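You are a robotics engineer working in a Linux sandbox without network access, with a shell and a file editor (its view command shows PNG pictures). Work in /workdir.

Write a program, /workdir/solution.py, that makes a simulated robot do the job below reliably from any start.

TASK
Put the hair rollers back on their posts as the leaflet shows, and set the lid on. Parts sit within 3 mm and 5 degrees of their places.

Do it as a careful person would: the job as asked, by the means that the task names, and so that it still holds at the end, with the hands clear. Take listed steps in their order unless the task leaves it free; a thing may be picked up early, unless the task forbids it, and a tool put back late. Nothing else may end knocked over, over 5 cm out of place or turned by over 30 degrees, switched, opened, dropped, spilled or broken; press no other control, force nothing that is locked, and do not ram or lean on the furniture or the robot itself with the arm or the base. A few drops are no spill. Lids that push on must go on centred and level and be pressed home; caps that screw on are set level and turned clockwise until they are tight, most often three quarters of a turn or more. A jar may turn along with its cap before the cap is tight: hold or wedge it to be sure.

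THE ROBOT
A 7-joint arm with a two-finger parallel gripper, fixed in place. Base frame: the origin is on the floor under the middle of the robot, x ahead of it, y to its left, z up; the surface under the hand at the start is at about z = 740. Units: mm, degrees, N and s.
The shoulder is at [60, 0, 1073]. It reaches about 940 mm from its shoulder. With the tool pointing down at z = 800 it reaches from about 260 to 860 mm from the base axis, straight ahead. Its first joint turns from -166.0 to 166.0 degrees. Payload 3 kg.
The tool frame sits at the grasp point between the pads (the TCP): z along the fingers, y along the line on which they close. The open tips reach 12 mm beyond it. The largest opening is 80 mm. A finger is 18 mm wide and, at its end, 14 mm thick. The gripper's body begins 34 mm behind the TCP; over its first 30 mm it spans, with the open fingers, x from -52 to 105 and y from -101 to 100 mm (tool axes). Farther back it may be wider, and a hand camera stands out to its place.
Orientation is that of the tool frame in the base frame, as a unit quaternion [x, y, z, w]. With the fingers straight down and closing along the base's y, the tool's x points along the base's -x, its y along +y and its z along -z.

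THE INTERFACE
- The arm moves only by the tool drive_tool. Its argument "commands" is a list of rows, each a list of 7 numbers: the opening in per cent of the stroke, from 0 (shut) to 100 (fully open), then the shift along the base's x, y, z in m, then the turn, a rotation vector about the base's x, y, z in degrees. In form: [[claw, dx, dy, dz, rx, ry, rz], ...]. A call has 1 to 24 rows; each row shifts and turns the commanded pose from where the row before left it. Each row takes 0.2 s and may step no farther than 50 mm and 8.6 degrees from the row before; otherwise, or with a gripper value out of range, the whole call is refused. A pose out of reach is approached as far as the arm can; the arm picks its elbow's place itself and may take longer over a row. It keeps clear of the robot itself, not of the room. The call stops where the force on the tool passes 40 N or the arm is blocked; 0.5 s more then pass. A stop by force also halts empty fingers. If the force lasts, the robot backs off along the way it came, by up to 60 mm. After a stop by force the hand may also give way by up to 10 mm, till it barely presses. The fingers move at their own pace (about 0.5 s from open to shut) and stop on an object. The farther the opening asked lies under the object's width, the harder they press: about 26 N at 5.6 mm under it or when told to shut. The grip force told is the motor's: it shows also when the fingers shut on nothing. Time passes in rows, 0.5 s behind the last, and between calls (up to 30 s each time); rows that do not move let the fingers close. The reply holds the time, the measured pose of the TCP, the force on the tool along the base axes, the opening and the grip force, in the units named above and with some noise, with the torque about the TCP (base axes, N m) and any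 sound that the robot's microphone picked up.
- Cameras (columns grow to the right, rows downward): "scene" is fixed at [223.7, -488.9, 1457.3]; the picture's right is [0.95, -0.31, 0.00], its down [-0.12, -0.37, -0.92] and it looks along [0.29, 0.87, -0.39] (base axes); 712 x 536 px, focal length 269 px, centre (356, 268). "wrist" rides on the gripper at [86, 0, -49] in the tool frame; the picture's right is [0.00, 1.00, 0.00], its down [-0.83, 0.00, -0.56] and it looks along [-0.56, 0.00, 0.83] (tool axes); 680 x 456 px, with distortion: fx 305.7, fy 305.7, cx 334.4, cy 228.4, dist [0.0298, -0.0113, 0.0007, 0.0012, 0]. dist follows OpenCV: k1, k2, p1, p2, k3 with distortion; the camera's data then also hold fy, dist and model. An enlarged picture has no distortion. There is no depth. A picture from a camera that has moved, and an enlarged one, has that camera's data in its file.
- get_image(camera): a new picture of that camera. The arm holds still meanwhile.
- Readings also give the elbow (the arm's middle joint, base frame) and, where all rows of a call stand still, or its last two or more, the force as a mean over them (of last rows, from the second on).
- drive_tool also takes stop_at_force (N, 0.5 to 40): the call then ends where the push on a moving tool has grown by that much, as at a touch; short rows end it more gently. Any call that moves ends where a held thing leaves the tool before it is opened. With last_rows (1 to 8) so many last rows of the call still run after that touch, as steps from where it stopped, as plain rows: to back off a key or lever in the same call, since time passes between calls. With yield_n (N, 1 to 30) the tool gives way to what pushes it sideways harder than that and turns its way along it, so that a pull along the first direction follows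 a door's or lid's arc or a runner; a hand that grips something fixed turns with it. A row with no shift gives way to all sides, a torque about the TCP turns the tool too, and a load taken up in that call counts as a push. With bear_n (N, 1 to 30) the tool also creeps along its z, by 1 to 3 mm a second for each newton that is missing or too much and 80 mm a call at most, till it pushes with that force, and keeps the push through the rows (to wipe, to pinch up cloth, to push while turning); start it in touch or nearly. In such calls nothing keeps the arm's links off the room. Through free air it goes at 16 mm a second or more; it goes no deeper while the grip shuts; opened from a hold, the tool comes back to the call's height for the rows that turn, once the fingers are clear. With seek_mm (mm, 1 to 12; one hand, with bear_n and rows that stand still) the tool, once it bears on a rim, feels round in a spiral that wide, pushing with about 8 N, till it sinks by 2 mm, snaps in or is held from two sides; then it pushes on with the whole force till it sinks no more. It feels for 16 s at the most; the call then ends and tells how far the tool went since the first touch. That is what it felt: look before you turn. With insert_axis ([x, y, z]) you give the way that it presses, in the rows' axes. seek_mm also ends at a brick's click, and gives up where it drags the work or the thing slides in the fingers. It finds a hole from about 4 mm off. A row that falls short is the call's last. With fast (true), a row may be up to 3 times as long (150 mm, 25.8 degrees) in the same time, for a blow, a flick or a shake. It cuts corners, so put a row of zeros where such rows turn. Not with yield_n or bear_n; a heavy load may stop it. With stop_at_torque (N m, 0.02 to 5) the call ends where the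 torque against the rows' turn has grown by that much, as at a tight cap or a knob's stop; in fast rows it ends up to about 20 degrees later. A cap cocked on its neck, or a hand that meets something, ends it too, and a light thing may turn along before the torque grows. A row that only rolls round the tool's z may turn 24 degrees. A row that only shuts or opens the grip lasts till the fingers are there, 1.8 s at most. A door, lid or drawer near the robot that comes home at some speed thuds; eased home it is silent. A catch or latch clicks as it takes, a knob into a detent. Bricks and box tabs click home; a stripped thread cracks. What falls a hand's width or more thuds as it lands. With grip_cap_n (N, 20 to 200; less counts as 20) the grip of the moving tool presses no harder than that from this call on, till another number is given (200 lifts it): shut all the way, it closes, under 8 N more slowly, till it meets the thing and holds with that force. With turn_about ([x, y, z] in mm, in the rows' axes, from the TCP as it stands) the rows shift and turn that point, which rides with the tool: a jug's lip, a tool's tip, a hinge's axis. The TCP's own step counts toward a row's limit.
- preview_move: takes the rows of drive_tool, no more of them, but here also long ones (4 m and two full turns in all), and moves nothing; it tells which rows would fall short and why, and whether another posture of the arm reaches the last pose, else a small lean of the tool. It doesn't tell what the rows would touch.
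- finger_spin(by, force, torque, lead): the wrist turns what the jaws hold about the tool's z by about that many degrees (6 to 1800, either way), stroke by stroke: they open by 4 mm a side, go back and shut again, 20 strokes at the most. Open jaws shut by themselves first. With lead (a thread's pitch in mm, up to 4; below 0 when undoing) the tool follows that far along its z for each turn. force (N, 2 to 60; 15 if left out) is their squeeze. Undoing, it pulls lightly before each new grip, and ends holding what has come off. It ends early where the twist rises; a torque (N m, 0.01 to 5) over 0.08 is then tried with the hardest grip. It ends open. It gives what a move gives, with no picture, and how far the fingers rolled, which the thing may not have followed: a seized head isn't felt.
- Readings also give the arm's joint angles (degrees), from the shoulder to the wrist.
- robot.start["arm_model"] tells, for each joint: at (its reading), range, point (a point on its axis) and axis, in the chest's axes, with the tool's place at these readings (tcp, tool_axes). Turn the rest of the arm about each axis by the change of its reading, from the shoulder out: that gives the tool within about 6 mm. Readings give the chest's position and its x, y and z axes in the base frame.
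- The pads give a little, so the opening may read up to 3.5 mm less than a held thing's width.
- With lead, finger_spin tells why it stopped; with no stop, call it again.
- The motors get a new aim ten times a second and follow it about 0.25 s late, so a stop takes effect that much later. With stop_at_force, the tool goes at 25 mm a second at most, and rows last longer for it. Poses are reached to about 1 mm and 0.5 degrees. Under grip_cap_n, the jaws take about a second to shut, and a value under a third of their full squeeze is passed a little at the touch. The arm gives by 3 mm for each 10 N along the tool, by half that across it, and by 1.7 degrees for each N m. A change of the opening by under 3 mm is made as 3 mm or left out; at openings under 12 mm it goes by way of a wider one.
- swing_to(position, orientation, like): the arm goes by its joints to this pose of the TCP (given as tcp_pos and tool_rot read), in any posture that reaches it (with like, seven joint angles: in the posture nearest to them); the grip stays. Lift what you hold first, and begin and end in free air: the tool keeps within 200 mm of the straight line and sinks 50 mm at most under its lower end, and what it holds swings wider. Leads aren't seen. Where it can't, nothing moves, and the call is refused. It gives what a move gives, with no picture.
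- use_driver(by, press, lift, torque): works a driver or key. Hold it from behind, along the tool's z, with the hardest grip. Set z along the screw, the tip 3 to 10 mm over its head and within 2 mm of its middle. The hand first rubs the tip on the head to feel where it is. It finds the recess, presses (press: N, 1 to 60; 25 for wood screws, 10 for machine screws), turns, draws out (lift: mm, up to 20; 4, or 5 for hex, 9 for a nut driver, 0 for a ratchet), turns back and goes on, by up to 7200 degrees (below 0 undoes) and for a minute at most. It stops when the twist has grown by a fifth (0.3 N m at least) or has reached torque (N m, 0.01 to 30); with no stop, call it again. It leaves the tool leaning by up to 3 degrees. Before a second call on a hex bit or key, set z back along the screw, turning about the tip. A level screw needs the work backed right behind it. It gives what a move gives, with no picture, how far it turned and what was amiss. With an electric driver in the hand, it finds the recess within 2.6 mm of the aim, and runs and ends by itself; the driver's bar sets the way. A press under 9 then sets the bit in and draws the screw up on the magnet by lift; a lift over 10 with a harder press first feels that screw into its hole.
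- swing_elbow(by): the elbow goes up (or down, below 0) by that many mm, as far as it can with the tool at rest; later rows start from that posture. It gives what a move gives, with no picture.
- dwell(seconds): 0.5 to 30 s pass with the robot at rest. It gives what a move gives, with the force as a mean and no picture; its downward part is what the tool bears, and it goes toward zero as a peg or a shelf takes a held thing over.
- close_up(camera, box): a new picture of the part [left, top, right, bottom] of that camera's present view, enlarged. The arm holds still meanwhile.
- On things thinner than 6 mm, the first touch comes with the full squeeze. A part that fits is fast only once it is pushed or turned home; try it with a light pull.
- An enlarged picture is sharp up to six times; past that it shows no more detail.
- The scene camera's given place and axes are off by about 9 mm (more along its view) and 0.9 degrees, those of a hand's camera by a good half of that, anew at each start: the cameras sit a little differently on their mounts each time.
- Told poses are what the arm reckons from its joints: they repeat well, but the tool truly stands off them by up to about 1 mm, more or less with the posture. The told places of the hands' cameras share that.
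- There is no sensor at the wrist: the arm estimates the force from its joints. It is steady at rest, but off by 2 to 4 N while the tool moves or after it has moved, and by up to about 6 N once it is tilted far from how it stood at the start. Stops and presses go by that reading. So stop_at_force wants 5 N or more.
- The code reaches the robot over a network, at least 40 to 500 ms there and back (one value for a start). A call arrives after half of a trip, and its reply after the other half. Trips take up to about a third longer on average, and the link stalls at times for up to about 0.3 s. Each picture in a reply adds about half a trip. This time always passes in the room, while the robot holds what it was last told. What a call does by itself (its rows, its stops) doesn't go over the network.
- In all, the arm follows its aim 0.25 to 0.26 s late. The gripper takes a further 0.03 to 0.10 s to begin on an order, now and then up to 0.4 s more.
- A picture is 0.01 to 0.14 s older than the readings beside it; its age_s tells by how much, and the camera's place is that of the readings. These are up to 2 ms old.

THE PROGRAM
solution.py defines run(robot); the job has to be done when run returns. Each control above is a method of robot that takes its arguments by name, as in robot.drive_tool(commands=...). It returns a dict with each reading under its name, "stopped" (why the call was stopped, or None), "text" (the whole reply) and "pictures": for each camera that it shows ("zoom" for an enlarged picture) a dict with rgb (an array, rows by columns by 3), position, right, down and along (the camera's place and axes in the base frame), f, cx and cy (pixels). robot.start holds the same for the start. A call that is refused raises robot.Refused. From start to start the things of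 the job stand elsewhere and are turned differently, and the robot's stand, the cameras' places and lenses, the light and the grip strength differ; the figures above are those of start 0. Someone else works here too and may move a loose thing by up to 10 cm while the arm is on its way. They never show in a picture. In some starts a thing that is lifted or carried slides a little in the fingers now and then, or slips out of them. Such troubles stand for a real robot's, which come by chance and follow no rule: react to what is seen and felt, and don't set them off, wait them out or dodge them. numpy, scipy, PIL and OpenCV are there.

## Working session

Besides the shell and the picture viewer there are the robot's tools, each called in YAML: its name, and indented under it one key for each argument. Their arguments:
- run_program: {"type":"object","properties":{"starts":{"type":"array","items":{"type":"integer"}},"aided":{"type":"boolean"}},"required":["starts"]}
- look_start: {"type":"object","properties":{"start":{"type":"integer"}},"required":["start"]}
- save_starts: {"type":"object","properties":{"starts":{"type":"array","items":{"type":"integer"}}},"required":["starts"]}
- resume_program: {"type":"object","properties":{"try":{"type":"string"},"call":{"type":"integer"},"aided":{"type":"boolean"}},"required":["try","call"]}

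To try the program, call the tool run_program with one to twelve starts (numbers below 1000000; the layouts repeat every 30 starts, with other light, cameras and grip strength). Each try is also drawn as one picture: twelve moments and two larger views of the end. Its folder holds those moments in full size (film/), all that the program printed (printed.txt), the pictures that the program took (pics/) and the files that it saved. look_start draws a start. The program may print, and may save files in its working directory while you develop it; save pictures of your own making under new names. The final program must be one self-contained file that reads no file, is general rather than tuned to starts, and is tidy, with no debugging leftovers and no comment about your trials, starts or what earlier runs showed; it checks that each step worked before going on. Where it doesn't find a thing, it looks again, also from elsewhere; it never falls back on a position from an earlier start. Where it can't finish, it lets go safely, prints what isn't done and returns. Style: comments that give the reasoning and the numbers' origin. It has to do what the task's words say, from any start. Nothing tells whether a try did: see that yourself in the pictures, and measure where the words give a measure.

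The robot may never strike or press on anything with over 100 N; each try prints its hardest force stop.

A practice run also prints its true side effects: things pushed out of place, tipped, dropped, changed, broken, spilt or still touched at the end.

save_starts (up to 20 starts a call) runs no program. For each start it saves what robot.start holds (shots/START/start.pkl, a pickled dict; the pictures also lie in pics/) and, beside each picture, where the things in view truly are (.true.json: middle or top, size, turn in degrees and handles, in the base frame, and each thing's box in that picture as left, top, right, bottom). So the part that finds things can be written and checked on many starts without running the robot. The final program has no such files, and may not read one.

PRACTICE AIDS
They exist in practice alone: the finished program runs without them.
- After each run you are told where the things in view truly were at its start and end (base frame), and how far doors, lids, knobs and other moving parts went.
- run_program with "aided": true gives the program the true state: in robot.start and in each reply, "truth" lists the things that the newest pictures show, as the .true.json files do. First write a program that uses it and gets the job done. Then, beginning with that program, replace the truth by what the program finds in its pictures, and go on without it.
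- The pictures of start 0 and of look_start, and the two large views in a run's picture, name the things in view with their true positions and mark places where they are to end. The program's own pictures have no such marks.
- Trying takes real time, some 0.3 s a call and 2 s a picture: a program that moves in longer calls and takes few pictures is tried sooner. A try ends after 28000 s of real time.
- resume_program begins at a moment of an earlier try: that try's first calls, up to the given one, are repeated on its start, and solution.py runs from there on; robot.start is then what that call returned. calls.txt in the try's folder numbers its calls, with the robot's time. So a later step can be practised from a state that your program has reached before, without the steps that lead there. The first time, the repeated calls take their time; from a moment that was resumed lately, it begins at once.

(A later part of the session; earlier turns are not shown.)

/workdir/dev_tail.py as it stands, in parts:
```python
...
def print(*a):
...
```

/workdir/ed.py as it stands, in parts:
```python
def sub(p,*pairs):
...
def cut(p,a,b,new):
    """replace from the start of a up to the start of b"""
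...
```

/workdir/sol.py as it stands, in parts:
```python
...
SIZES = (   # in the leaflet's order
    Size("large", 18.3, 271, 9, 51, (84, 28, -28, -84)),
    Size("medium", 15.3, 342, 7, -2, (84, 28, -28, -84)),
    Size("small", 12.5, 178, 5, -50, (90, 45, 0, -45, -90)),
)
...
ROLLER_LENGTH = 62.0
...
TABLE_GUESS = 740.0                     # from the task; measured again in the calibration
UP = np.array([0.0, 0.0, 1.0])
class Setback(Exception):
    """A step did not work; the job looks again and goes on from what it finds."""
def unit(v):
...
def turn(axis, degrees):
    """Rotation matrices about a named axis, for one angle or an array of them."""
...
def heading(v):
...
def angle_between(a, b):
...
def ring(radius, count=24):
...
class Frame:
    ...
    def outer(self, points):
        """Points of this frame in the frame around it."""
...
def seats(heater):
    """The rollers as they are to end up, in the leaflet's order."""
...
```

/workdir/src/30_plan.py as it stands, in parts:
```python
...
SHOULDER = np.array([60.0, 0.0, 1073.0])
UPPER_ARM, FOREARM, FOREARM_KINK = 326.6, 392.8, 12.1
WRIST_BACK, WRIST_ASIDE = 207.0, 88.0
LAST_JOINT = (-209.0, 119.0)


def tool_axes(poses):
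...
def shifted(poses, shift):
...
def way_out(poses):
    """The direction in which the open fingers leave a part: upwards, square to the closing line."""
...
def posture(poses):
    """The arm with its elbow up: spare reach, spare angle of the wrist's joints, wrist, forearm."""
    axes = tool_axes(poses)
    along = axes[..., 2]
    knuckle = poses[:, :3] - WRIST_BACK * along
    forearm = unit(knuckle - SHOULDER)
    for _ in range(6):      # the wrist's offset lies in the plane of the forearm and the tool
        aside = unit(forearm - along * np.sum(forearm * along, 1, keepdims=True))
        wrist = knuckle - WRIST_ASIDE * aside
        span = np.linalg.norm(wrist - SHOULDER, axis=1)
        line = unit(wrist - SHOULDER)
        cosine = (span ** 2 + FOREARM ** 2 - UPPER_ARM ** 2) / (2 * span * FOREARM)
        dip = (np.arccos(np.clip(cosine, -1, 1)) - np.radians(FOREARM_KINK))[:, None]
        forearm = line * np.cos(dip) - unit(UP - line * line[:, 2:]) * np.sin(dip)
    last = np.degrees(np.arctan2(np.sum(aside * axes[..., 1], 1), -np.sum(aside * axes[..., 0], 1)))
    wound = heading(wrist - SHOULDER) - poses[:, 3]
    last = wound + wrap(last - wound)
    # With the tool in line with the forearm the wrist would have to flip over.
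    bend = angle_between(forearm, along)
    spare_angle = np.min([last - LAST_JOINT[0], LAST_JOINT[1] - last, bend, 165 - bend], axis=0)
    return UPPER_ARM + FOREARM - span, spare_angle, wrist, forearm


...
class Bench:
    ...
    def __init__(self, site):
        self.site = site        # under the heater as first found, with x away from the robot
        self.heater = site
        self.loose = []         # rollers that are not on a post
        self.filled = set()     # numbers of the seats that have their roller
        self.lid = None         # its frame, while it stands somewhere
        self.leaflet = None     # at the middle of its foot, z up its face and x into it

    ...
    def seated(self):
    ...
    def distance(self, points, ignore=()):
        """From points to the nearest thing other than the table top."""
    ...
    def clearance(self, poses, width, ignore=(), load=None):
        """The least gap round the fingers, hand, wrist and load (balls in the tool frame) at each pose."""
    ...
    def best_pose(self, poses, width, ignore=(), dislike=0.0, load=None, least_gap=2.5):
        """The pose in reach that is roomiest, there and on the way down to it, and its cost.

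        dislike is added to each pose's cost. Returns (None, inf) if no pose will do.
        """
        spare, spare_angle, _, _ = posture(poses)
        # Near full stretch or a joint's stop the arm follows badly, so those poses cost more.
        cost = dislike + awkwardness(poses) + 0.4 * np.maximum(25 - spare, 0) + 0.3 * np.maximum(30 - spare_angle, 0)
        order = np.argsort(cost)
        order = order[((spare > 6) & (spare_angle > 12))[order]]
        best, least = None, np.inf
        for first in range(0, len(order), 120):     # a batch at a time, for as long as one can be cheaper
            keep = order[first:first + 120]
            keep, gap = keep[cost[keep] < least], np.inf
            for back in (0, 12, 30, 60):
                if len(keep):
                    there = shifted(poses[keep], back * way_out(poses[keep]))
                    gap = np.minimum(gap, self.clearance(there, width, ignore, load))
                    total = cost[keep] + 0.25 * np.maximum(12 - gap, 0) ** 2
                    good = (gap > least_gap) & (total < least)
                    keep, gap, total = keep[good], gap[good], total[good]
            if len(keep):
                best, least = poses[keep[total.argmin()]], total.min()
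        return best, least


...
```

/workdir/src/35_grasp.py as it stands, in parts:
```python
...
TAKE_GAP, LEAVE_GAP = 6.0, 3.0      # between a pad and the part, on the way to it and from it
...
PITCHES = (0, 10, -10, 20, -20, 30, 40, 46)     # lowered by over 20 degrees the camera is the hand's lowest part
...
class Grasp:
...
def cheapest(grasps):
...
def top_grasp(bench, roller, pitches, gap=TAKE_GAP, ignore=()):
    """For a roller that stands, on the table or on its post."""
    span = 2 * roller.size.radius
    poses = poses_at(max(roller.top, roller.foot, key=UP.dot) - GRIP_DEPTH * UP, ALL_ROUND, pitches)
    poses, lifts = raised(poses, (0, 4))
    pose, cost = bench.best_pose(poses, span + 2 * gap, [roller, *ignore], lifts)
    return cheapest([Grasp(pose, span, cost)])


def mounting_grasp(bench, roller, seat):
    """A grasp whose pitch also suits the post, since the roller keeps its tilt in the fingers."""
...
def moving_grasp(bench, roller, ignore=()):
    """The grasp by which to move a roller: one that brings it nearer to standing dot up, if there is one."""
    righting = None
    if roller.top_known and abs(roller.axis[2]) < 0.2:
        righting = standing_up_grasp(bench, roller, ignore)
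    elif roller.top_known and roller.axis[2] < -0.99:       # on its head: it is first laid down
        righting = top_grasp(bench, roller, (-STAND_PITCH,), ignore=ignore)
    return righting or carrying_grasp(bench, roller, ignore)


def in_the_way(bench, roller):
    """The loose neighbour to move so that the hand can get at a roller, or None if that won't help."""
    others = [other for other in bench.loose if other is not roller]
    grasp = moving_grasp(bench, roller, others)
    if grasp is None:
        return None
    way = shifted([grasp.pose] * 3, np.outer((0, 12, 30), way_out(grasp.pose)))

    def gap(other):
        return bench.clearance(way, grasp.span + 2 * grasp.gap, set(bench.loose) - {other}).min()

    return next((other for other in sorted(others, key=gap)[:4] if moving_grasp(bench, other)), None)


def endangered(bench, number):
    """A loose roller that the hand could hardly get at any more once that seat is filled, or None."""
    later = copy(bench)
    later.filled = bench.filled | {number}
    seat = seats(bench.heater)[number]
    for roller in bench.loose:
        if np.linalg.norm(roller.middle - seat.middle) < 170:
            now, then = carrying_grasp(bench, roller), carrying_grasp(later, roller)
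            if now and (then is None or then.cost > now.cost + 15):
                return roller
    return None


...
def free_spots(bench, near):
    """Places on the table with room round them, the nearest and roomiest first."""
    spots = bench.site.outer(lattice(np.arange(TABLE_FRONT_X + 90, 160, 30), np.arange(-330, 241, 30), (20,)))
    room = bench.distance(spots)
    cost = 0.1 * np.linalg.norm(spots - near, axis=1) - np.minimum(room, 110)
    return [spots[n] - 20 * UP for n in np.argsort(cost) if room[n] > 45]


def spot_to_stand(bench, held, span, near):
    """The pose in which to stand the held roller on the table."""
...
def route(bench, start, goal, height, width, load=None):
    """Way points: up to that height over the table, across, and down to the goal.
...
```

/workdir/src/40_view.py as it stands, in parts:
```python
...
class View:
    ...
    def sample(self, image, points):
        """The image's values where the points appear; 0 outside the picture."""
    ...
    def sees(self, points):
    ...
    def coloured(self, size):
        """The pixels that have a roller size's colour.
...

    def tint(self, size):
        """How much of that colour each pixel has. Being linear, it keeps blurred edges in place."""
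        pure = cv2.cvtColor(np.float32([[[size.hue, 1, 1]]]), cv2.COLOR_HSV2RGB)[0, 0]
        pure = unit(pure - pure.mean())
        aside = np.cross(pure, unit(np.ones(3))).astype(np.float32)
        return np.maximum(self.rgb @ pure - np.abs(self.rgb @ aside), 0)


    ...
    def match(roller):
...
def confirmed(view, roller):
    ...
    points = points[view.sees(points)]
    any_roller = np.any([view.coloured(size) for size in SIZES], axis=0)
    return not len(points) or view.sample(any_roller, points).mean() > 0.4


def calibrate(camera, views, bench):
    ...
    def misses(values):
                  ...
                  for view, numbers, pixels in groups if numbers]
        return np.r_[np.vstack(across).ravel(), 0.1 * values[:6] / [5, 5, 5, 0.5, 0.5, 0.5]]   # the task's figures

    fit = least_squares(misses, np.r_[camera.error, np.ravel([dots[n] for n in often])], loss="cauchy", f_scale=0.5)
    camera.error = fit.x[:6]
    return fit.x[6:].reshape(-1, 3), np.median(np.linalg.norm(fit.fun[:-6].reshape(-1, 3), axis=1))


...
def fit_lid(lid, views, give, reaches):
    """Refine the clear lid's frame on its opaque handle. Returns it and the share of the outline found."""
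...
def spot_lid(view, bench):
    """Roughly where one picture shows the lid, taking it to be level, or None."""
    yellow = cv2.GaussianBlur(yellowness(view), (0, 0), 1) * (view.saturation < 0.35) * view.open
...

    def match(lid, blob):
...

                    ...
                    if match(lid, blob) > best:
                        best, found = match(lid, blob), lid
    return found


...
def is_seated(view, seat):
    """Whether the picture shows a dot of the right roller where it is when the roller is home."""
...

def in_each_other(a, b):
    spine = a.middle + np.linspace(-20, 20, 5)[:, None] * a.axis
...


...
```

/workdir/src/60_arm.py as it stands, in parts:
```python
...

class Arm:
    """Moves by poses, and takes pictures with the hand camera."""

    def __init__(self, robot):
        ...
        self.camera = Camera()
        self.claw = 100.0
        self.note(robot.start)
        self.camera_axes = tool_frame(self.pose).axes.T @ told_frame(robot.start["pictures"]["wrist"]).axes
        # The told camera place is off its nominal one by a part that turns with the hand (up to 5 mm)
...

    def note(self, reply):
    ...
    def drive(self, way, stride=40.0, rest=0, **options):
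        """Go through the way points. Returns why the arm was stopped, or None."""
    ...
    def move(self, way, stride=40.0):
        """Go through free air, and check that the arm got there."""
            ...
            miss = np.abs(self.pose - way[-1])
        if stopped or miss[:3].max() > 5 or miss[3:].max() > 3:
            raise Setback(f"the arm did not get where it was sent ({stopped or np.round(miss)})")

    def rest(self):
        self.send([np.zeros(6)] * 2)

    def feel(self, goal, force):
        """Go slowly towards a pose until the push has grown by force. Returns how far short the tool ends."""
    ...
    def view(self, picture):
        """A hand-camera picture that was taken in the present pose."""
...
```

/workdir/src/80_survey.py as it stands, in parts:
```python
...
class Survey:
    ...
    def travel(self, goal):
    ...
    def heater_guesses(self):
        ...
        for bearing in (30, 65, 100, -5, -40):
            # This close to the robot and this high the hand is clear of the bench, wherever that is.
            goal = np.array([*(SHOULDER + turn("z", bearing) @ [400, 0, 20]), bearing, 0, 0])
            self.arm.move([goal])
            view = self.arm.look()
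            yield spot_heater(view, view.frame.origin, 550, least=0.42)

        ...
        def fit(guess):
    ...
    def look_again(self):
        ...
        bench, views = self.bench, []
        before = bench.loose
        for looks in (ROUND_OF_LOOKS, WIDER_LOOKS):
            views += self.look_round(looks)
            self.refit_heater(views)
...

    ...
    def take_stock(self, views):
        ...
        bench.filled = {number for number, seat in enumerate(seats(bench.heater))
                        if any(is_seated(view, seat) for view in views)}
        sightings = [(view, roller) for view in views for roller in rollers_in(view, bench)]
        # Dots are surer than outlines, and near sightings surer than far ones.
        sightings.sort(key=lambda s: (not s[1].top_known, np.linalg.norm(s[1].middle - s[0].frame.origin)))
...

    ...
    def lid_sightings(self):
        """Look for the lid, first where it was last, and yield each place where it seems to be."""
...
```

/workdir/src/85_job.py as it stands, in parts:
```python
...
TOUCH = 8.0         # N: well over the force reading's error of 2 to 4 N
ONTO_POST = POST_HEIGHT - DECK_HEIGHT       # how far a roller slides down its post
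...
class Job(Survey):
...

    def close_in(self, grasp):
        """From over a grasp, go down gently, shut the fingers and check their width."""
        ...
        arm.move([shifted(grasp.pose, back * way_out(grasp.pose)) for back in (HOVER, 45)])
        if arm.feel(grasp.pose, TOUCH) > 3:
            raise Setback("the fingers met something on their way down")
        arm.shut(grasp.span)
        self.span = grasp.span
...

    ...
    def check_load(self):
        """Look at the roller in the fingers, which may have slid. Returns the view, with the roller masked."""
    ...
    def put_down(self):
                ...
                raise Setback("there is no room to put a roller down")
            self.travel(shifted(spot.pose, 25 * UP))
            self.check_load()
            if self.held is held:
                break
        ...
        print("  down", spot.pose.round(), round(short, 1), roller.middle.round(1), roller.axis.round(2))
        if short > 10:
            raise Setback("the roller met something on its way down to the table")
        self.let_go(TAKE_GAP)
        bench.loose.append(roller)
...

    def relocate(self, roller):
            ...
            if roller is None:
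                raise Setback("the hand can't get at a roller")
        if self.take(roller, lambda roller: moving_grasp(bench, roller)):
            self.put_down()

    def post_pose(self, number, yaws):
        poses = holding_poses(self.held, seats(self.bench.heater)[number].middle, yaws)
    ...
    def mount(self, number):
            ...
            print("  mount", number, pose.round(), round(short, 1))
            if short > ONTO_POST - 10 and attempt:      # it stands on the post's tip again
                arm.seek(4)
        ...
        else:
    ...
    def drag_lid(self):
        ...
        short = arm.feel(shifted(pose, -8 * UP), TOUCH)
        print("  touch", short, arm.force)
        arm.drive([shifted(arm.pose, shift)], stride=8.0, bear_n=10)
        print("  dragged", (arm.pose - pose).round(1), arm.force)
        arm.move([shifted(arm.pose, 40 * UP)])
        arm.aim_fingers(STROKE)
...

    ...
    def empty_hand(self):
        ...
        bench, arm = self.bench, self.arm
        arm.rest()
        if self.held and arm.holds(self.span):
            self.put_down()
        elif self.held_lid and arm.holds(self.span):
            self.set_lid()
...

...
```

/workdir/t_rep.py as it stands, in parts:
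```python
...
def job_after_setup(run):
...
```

```bash
cd /workdir; sed -n '/^ 14[0-9] /,/^ 185 /p' runs/022_start122/out.txt | cut -c1-150; grep -h "  mount" runs/022*/out.txt | awk '{printf "%d ", $NF}' | tr ' ' '\n' | sort -n | uniq -c | tr '\n' ';'; python slips.py 022
```

```text
 142   anyhow large [686.6 463.6 876.3] [0.01 0.02 1.  ] 0.65 1.0
 142   stock [1, 2] [('s', [725.0, 171.0, 754.0], [-0.3, -0.9, -0.0], True), ('m', [832.0, 57.0, 758.0], [0.9, 0.4, 0.0], True), ('l', [687.0, 464.0, 
 144  take large [687. 464. 876.] [0. 0. 1.] True [687. 464. 899.  38.   0.   0.] 22
 150   load 37.6 foot [ 0.3  0.1 -0.2] top [-0.   0.1 -0.2] 0.97
 150   heater [-0.1 -0.3 -0. ] 0.62
 153   mount 0 [687. 464. 838.  22.  -1.   0.] 59.7
 157   refit [0.2 0.4 0. ] 0.0 0.74
 159   load 36.1 foot [ 1.5  0.2 -6.1] top [-0.3  0.2 -6.1] 0.79
 159   heater [-0.1 -0.3 -0. ] 0.61
 162   mount 0 [687. 464. 832.  30.  -3.  -0.] 59.2
 164   sought [ 1.1 -0.5 55.7  0.  -0.   0.1]
 168   refit [-0.1  0.1 -0. ] 0.0 0.73
 170   load 36.1 foot [ 0.7  0.  -5.4] top [-0.5  0.  -5.3] 0.85
 170   heater [-0.4 -0.  -0. ] 0.53
 173   mount 0 [687. 463. 827. -37.  -4.  -0.] 61.6
 175   sought [ 0.9  0.3 58.7  0.   0.2 -0.1]
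 175 Setback: the roller does not go down on its post
 178   load 36.1 foot [ 0.7  0.  -2.7] top [-0.5  0.  -2.6] 0.85
 180   load 36.1 foot [ 1.2  0.  -1.1] top [-0.7  0.  -0.9] 1.0
 181   down [416. 351. 783.  45.  -5.  -0.] 1.8 [415.3 350.8 772.6] [ 0. -0.  1.]
 196   refit [0.7 0.  0. ] 0.2 0.84
 204   anyhow small [725.  170.8 754.2] [0.32 0.95 0.01] 1.0 1.0
 211   anyhow medium [832.2  57.2 757.5] [0.89 0.45 0.02] 0.97 1.0
 213   stock [0, 1, 2] [('s', [725.0, 171.0, 754.0], [-0.3, -0.9, -0.0], True), ('m', [832.0, 57.0, 758.0], [0.9, 0.4, 0.0], True)] 10
 215  take large [415. 350. 774.] [0. 0. 1.] True [415. 350. 797.  45.   0.   0.] 0
 221   load 36.1 foot [0.6 0.1 0.3] top [-0.1  0.1  0.3] 0.92
 221   heater [-0.  -0.3  0. ] 0.78
 223   mount 3 [686. 295. 838.  45.  -0.  -0.] 2.0
 228  take medium [589. 116. 774.] [0. 0. 1.] True [589. 116. 797.  15.   0.   0.] 0
 234   load 30.2 foot [-1.7  0.  -0.9] top [ 0.2  0.  -0.8] 0.97
 234   heater [-0.3  0.   0. ] 0.69
 236   mount 4 [634. 464. 838.  38.   0.   0.] 2.6
 241  take medium [696.  70. 774.] [0. 0. 1.] True [696.  70. 797. -60.   0.   0.] 1
 247 Setback: PROBE drop 5 at [ -4. -89. 185.]
 260   refit [ 0.3  0.2 -0. ] 0.0 0.77
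 268   anyhow small [552.   40.2 772.9] [ 0. -0.  1.] 0.95 0.94
 275   anyhow small [725.  171.  754.5] [0.32 0.95 0.  ] 1.0 1.0
 282   anyhow medium [591.8  81.4 757.6] [-0.16 -0.99 -0.  ] 0.99 1.0
 292   anyhow medium [832.3  57.3 757.4] [0.89 0.45 0.02] 0.96 1.0
 294   stock [0, 1, 2, 3, 4] [('s', [552.0, 40.0, 773.0], [0.0, -0.0, 1.0], True), ('s', [725.0, 171.0, 754.0], [-0.3, -0.9, -0.0], True), ('m', [592.
 296  take medium [795. 280. 774.] [0. 0. 1.] True [795. 280. 797.  22. -10.   0.] 2
 302   load 31.5 foot [ 0.8  0.  -0.1] top [-0.1  0.   0.1] 0.94
 302   heater [-0.1 -0.4 -0. ] 0.7
 304   mount 5 [633. 407. 838.  37. -10.   0.] 1.8
 309  take medium [592.  81. 758.] [0.2 1.  0. ] True [592.  81. 758.  73. -10.   0.] 11
 315   load 31.1 foot [1.2 0.  1.1] top [ 0.8  0.  -1.5] 0.73
 317   load 31.1 foot [1.2 0.  1.4] top [ 0.7  0.  -1.9] 0.86
 318   down [415. 350. 758.  90. -10.   0.] 2.0 [415.1 351.1 757.6] [0. 1. 0.]
 328   anyhow medium [414.9 350.6 757.4] [0. 1. 0.] 0.98 0.97
 331  take medium [832.  57. 757.] [0.9 0.4 0. ] True [832.  57. 757. -63. -10.   0.] 8
 337   load 61.9 foot [ 0.5  0.1 -0.6] top [ 0.5  0.1 -0.6] 0.73
 339   load 61.9 foot [ 0.4  0.  -0.6] top [ 0.4  0.  -0.6] 0.73
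 340   down [385.  80. 759.  22.   0.  -0.] 1.7 [385.7  80.5 757.3] [-0.38  0.92  0.  ]
 349 Setback: the arm did not get where it was sent ([ 8. 34. 45. 79.  0.  0.])
 362   refit [ 0.   0.2 -0. ] 0.0 0.78
 370   anyhow small [724.8 170.7 754.2] [0.33 0.95 0.01] 1.0 1.0
 377   anyhow medium [382.8  79.  756.7] [-0.38  0.92 -0.02] 1.0 0.94
 386   anyhow medium [414.8 350.5 757.5] [-0. -1. -0.] 1.0 0.99
 386   stock [0, 1, 2, 3, 4, 5] [('s', [725.0, 171.0, 754.0], [-0.3, -0.9, -0.0], True), ('m', [383.0, 79.0, 757.0], [-0.4, 0.9, -0.0], True), ('m', [
 388  take medium [383.  79. 757.] [-0.4  0.9 -0. ] True [375.  98. 759. 112.  45.   0.] 7
 394   load 31.5 foot [-0.3  0.1 -0.6] top [-0.5  0.1 -0.5] 0.88
 398   load 31.5 foot [-0.6  0.1 -0.8] top [-0.7  0.1 -0.6] 0.77
 399   down [383.  48. 795.  45. -46.  -0.] 0.9 [385.2  50.4 771.7] [-0.  0.  1.]
 403 Setback: the arm did not get where it was sent ([ 0.  0. 65.  6.  7.  0.])
 405 Setback: the arm did not get where it was sent ([252. 314.  52.  13.  18.   0.])
 407 Setback: the arm did not get where it was sent ([244. 304.  50.  13.  18.   0.])
 409 Setback: the arm did not get where it was sent ([237. 297.  48.  12.  19.   1.])
 411 Setback: the arm did not get where it was sent ([230. 288.  45.  12.  20.   1.])
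 413 Setback: the arm did not get where it was sent ([227. 285.  44.  12.  20.   1.])
Traceback (most recent call last):
  File "solution.py", line 2184, in run
    try: body(rec)
         ~~~~^^^^^
  File "solution.py", line 2208, in _probe
    job=_DropJob(robot); job.set_up(); job.work(); job.withdraw(); job.report()
                                                   ~~~~~~~~~~~~^^
  File "solution.py", line 2139, in withdraw
    self.travel(np.r_[bench.site.outer([-230, -80, 250]), wound_yaws(bench.site.origin, [bench.site.yaw])[0], 0, 0])
    ~~~~~~~~~~~^^^^^^^^^^^^^^^^^^^^^^^^^^^^^^^^^^^^^^^^^^^^^^^^^^^^^^^^^^^^^^^^^^^^^^^^^^^^^^^^^^^^^^^^^^^^^^^^^^^^^
  File "solution.py", line 1596, in travel
    self.arm.move(route(self.bench, self.arm.pose, goal, height, width, load), 40.0 if load is None else 30.0)
    ~~~~~~~~~~~~~^^^^^^^^^^^^^^^^^^^^^^^^^^^^^^^^^^^^^^^^^^^^^^^^^^^^^^^^^^^^^^^^^^^^^^^^^^^^^^^^^^^^^^^^^^^^^
  File "solution.py", line 1508, in move
    raise Setback(f"the arm did not get where it was sent ({stopped or np.round(miss)})")
<run_path>.Setback: the arm did not get where it was sent ([  9. 209.  54.  11.  11.   0.])

     39 1;     32 2;      1 3;      4 4;      2 5;      2 59;      1 61;022_start101 11 []
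022_start102 25 [(26, [-138.0, -77.0, 183.0], 'from', [-153.0, -94.0, 52.0], 3.9), (200, [-29.0, -237.0, 172.0], 'from', [-29.0, -237.0, 52.0], 3.4), (299, [166.0, -332.0, 15.0], 'from', [166.0, -332.0, 15.0], 0.0), (340, [-220.0, -91.0, 83.0], 'from', [-220.0, -91.0, 53.0], 1.4)]
022_start104 22 [(219, [140.0, -107.0, 19.0], 'from', [140.0, -107.0, 19.0], 0.0)]
022_start105 24 []
022_start107 4 []
022_start119 22 [(119, [-222.0, 60.0, 78.0], 'from', [-164.0, 113.0, 19.0], 11.0)]
022_start120 23 []
022_start122 12 []
143
```

```bash
cd /workdir; python - <<'E'
from ed import *
sub('src/30_plan.py',('''    # With the tool in line with the forearm the wrist would have to flip over.
    bend = angle_between(forearm, along)
    spare_angle = np.min([last - LAST_JOINT[0], LAST_JOINT[1] - last, bend, 165 - bend], axis=0)
    return UPPER_ARM + FOREARM - span, spare_angle, wrist, forearm
''','''    # With the tool in line with the forearm, or bent upwards from it, the wrist would have to flip over.
    bend = angle_between(forearm, along)
    side = unit(np.cross(UP, line))
    twist = np.degrees(np.arctan2(np.sum(along * side, 1), np.sum(along * np.cross(side, forearm), 1)))
    spare_angle = np.min([last - LAST_JOINT[0], LAST_JOINT[1] - last, bend, 165 - bend, 105 - np.abs(twist)], axis=0)
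    return np.minimum(UPPER_ARM + FOREARM - span, (span - LEAST_SPAN) / 3), spare_angle, wrist, forearm
'''),('''LAST_JOINT = (-209.0, 119.0)
''','''LAST_JOINT = (-209.0, 119.0)
LEAST_SPAN = 245.0      # from shoulder to wrist, with the elbow 8 degrees short of its stop
'''),('''        self.lid = None         # its''','''        self.snags = []         # poses that the hand could not get to, whatever the model says
        self.lid = None         # its'''),
('''        order = np.argsort(cost)
''','''        for snag in self.snags:
            cost = cost + 40 * np.maximum(1 - np.linalg.norm((poses - snag) / 45, axis=1), 0)
        order = np.argsort(cost)
'''))
sub('src/35_grasp.py',('''    return cheapest([Grasp(pose, span, cost)])


def mounting''','''    return cheapest([Grasp(pose, span, cost, gap)])


def mounting'''),
('''    righting = None
    if roller.top_known and abs(roller.axis[2]) < 0.2:
''','''    righting = None
    if roller.upright:
        righting = top_grasp(bench, roller, PITCHES, ignore=ignore) or top_grasp(bench, roller, PITCHES, LEAVE_GAP, ignore)
    elif roller.top_known and abs(roller.axis[2]) < 0.2:
'''),
('''    room = bench.distance(spots)
    cost = 0.1 * np.linalg.norm(spots - near, axis=1) - np.minimum(room, 110)
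''','''    room = bench.distance(spots)
    for snag in bench.snags:
        room = np.minimum(room, np.linalg.norm(spots[:, :2] - snag[:2], axis=1) - 50)
    cramped = np.maximum(430 - np.linalg.norm(spots[:, :2] - SHOULDER[:2], axis=1), 0)     # the arm has to fold up there
    cost = 0.1 * np.linalg.norm(spots - near, axis=1) + 0.4 * cramped - np.minimum(room, 110)
'''))
cut('src/35_grasp.py','def in_the_way','def endangered','''def in_the_way(bench, roller):
    """The neighbour to move so that the hand can get at a roller, or None if that won't help.

    One is taken off its post again only if moving loose ones is not enough.
    """
    bare = copy(bench)
    bare.loose, bare.filled = bench.loose + bench.seated(), set()
    for movable in (bench.loose, bare.loose):
        others = [other for other in movable if other is not roller]
        grasp = moving_grasp(bare, roller, others)
        if grasp:
            way = shifted([grasp.pose] * 3, np.outer((0, 12, 30), way_out(grasp.pose)))
            gaps = [bare.clearance(way, grasp.span + 2 * grasp.gap, set(bare.loose) - {other}).min() for other in others]
            return next((others[n] for n in np.argsort(gaps)[:4] if moving_grasp(bare, others[n])), None)
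    return None


''')
sub('src/40_view.py',('''        return np.r_[np.vstack(across).ravel(), 0.1 * values[:6] / [5, 5, 5, 0.5, 0.5, 0.5]]   # the task's figures
''','''        # Views from above tell the height poorly. The task's figures for it and for the mount count as weak measures.
        return np.r_[np.vstack(across).ravel(), 0.25 * (places[:, 2] - ROLLER_LENGTH - TABLE_GUESS),
                     0.1 * values[:6] / [5, 5, 5, 0.5, 0.5, 0.5]]
'''),("np.linalg.norm(fit.fun[:-6].reshape(-1, 3), axis=1))","np.linalg.norm(fit.fun[:-6 - len(often)].reshape(-1, 3), axis=1))"),
('''                        best, found = match(lid, blob), lid
    return found
''','''                        best, found = match(lid, blob), lid
    return found and fit_lid(found, [view], (10, 10, 0.01, 1e-3, 1e-3, 5), (4, 3, 2))[0]
'''),('"""Roughly where one picture','"""Where one picture'),
('''def in_each_other''','''def is_empty(view, seat):
    """Whether the picture looks right through the place where a seated roller's top would be."""
    points = seat.top + ring(7)
    return view.sees(points).all() and view.sample(view.any_roller(), points).mean() < 0.3


def in_each_other'''),
('''    any_roller = np.any([view.coloured(size) for size in SIZES], axis=0)
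    return not len(points) or view.sample(any_roller, points)''','''    return not len(points) or view.sample(view.any_roller(), points)'''),
('''    def tint(self''','''    def any_roller(self):
        return np.any([self.coloured(size) for size in SIZES], axis=0)

    def tint(self'''))
sub('src/60_arm.py',('''        if stopped or miss[:3].max() > 5 or miss[3:].max() > 3:
''','''        if stopped or miss[:3].max() > 5 or miss[3:].max() > 3:
            self.tangled = not stopped
'''),('''        self.claw = 100.0
''','''        self.claw = 100.0
        self.tangled = False    # whether a move ended with joints at their stops
'''),('''    def rest(self):''','''    def untangle(self):
        """Rise, and swing the arm by its joints into its usual posture."""
        bearing = heading(self.pose[:3] - SHOULDER)
        goal = lookout(bearing)
        self.drive([np.r_[self.pose[:2], max(goal[2] - 30, self.pose[2]), self.pose[3:]]])
        self.note(self.robot.swing_to(position=goal[:3].tolist(), orientation=Rotation.from_matrix(tool_axes(goal)).as_quat().tolist(),
                                      like=[float(bearing), *USUAL_JOINTS]))
        self.tangled = False

    def rest(self):'''),
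('''

class Arm:''','''USUAL_JOINTS = (0, 0, 125, 0, 55, 0)    # after the first: elbow up and wrist untwisted, at a lookout


def lookout(bearing):
    """A pose so high and so close to the robot that the hand is clear of the bench, wherever that is."""
    return np.array([*(SHOULDER + turn("z", bearing) @ [420, 0, 20]), bearing, 0, 0])


class Arm:'''))
sub('src/80_survey.py',('''            # This close to the robot and this high the hand is clear of the bench, wherever that is.
            goal = np.array([*(SHOULDER + turn("z", bearing) @ [400, 0, 20]), bearing, 0, 0])
            self.arm.move([goal])
''','''            self.arm.move([lookout(bearing)])
'''),
('''        self.arm.move(route(self.bench, self.arm.pose, goal, height, width, load), 40.0 if load is None else 30.0)
''','''        try:
            self.arm.move(route(self.bench, self.arm.pose, goal, height, width, load), 40.0 if load is None else 30.0)
        except Setback:
            if self.arm.tangled:
                self.bench.snags.append(goal)
            raise
'''),
('''                        if any(is_seated(view, seat) for view in views)}
''','''                        if any(is_seated(view, seat) for view in views)
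                        or number in bench.filled and not any(is_empty(view, seat) for view in views)}
'''),
('''        before = bench.loose
''','''        before = bench.loose
        bench.lid = next(self.lid_sightings(), bench.lid)
'''))
sub('src/85_job.py',('''        if arm.feel(grasp.pose, TOUCH) > 3:
            raise Setback("the fingers met something on their way down")
''','''        self.descend(grasp.pose)
'''),
('''    def close_in(self, grasp):''','''    def descend(self, pose):
        """Go down gently to a pose that should be free."""
        if self.arm.feel(pose, TOUCH) > 3:
            self.bench.snags.append(pose)
            raise Setback("the hand met something on its way down")

    def close_in(self, grasp):'''),
('''            self.travel(shifted(spot.pose, 25 * UP))
            self.check_load()
''','''            # Something may have been moved there, so the hand goes fast only above the lid's handle.
            self.travel(shifted(spot.pose, 105 * UP))
            self.descend(shifted(spot.pose, 25 * UP))
            self.check_load()
'''),
('''        if short > 10:
''','''        if short > 10:
            bench.snags.append(spot.pose)
'''),
('''                raise Setback("the hand can't get at a roller")
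''','''                raise Setback("the hand can't get at a roller")
            if roller not in bench.loose:
                bench.filled = {number for number in bench.filled if not in_each_other(roller, seats(bench.heater)[number])}
                bench.loose.append(roller)
'''),
('''            if short > ONTO_POST - 10 and attempt:''','''            if short > ONTO_POST + 6.5:
                raise Setback("something lies on the post")
            if short > ONTO_POST - 10 and attempt:'''),
('''        print("  touch", short, arm.force)
''','''        print("  touch", short, arm.force)
        if not 3 < short < 15:
            raise Setback("the finger tips did not find the lid's top")
'''),
('''        arm.rest()
        if self.held and''','''        arm.rest()
        if arm.tangled:
            arm.untangle()
        if self.held and'''))
E
./build.sh dev; cat > t_a.py <<'E'
from t_rep import *
import io,contextlib
Job.lid_sightings=lambda s:iter(())
for run in '022_start122 022_start102 022_start105 022_start104 019_start59 019_start45'.split():
    j,r=job_after_setup(run)
E
python t_a.py | grep posts | sed 's/.*)\] //'
```

```text
[635.5 380.1 740.4] [ 0.61  0.9   4.44  0.19 -0.04 -0.21] 0.13134764227817874
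[634.5 429.6 739.5] [ 4.87 -5.24  2.18  0.52 -0.27 -0.07] 0.17729116885841095
[635.9 479.2 739.7] [-1.07  1.56  1.12  0.47  0.31  0.44] 0.13924478220149814
[634.9 430.6 739.8] [ -0.84   1.85 -13.04  -0.14  -0.37   0.25] 0.0819004546702207
[634.5 330.2 740.1] [-2.75 -3.13 -5.59  0.02 -0.13 -0.31] 0.1827932367189753
[635.5 480.4 739.9] [-7.04  0.5  -2.18 -0.24 -0.08 -0.24] 0.13198317845804308
```

```bash
cd /workdir && wc -l src/*.py && cat build.sh && ls runs | tail -20
```

```text
   187 src/10_parts.py
   259 src/30_plan.py
   324 src/35_grasp.py
   701 src/40_view.py
   130 src/60_arm.py
   259 src/80_survey.py
   362 src/85_job.py
  2222 total
#!/bin/bash
# build.sh [dev]: concatenate src into solution.py (dev adds the call recorder)
cd /workdir; cat src/[0-9]*.py > sol.py
if [ -n "$1" ]; then cat sol.py dev_tail.py $2 > solution.py; else cp sol.py solution.py; fi
018_start15
018_start17
018_start23
018_start8
019_start30
019_start38
019_start41
019_start45
019_start47
019_start48
019_start50
019_start59
022_start101
022_start102
022_start104
022_start105
022_start107
022_start119
022_start120
022_start122
```

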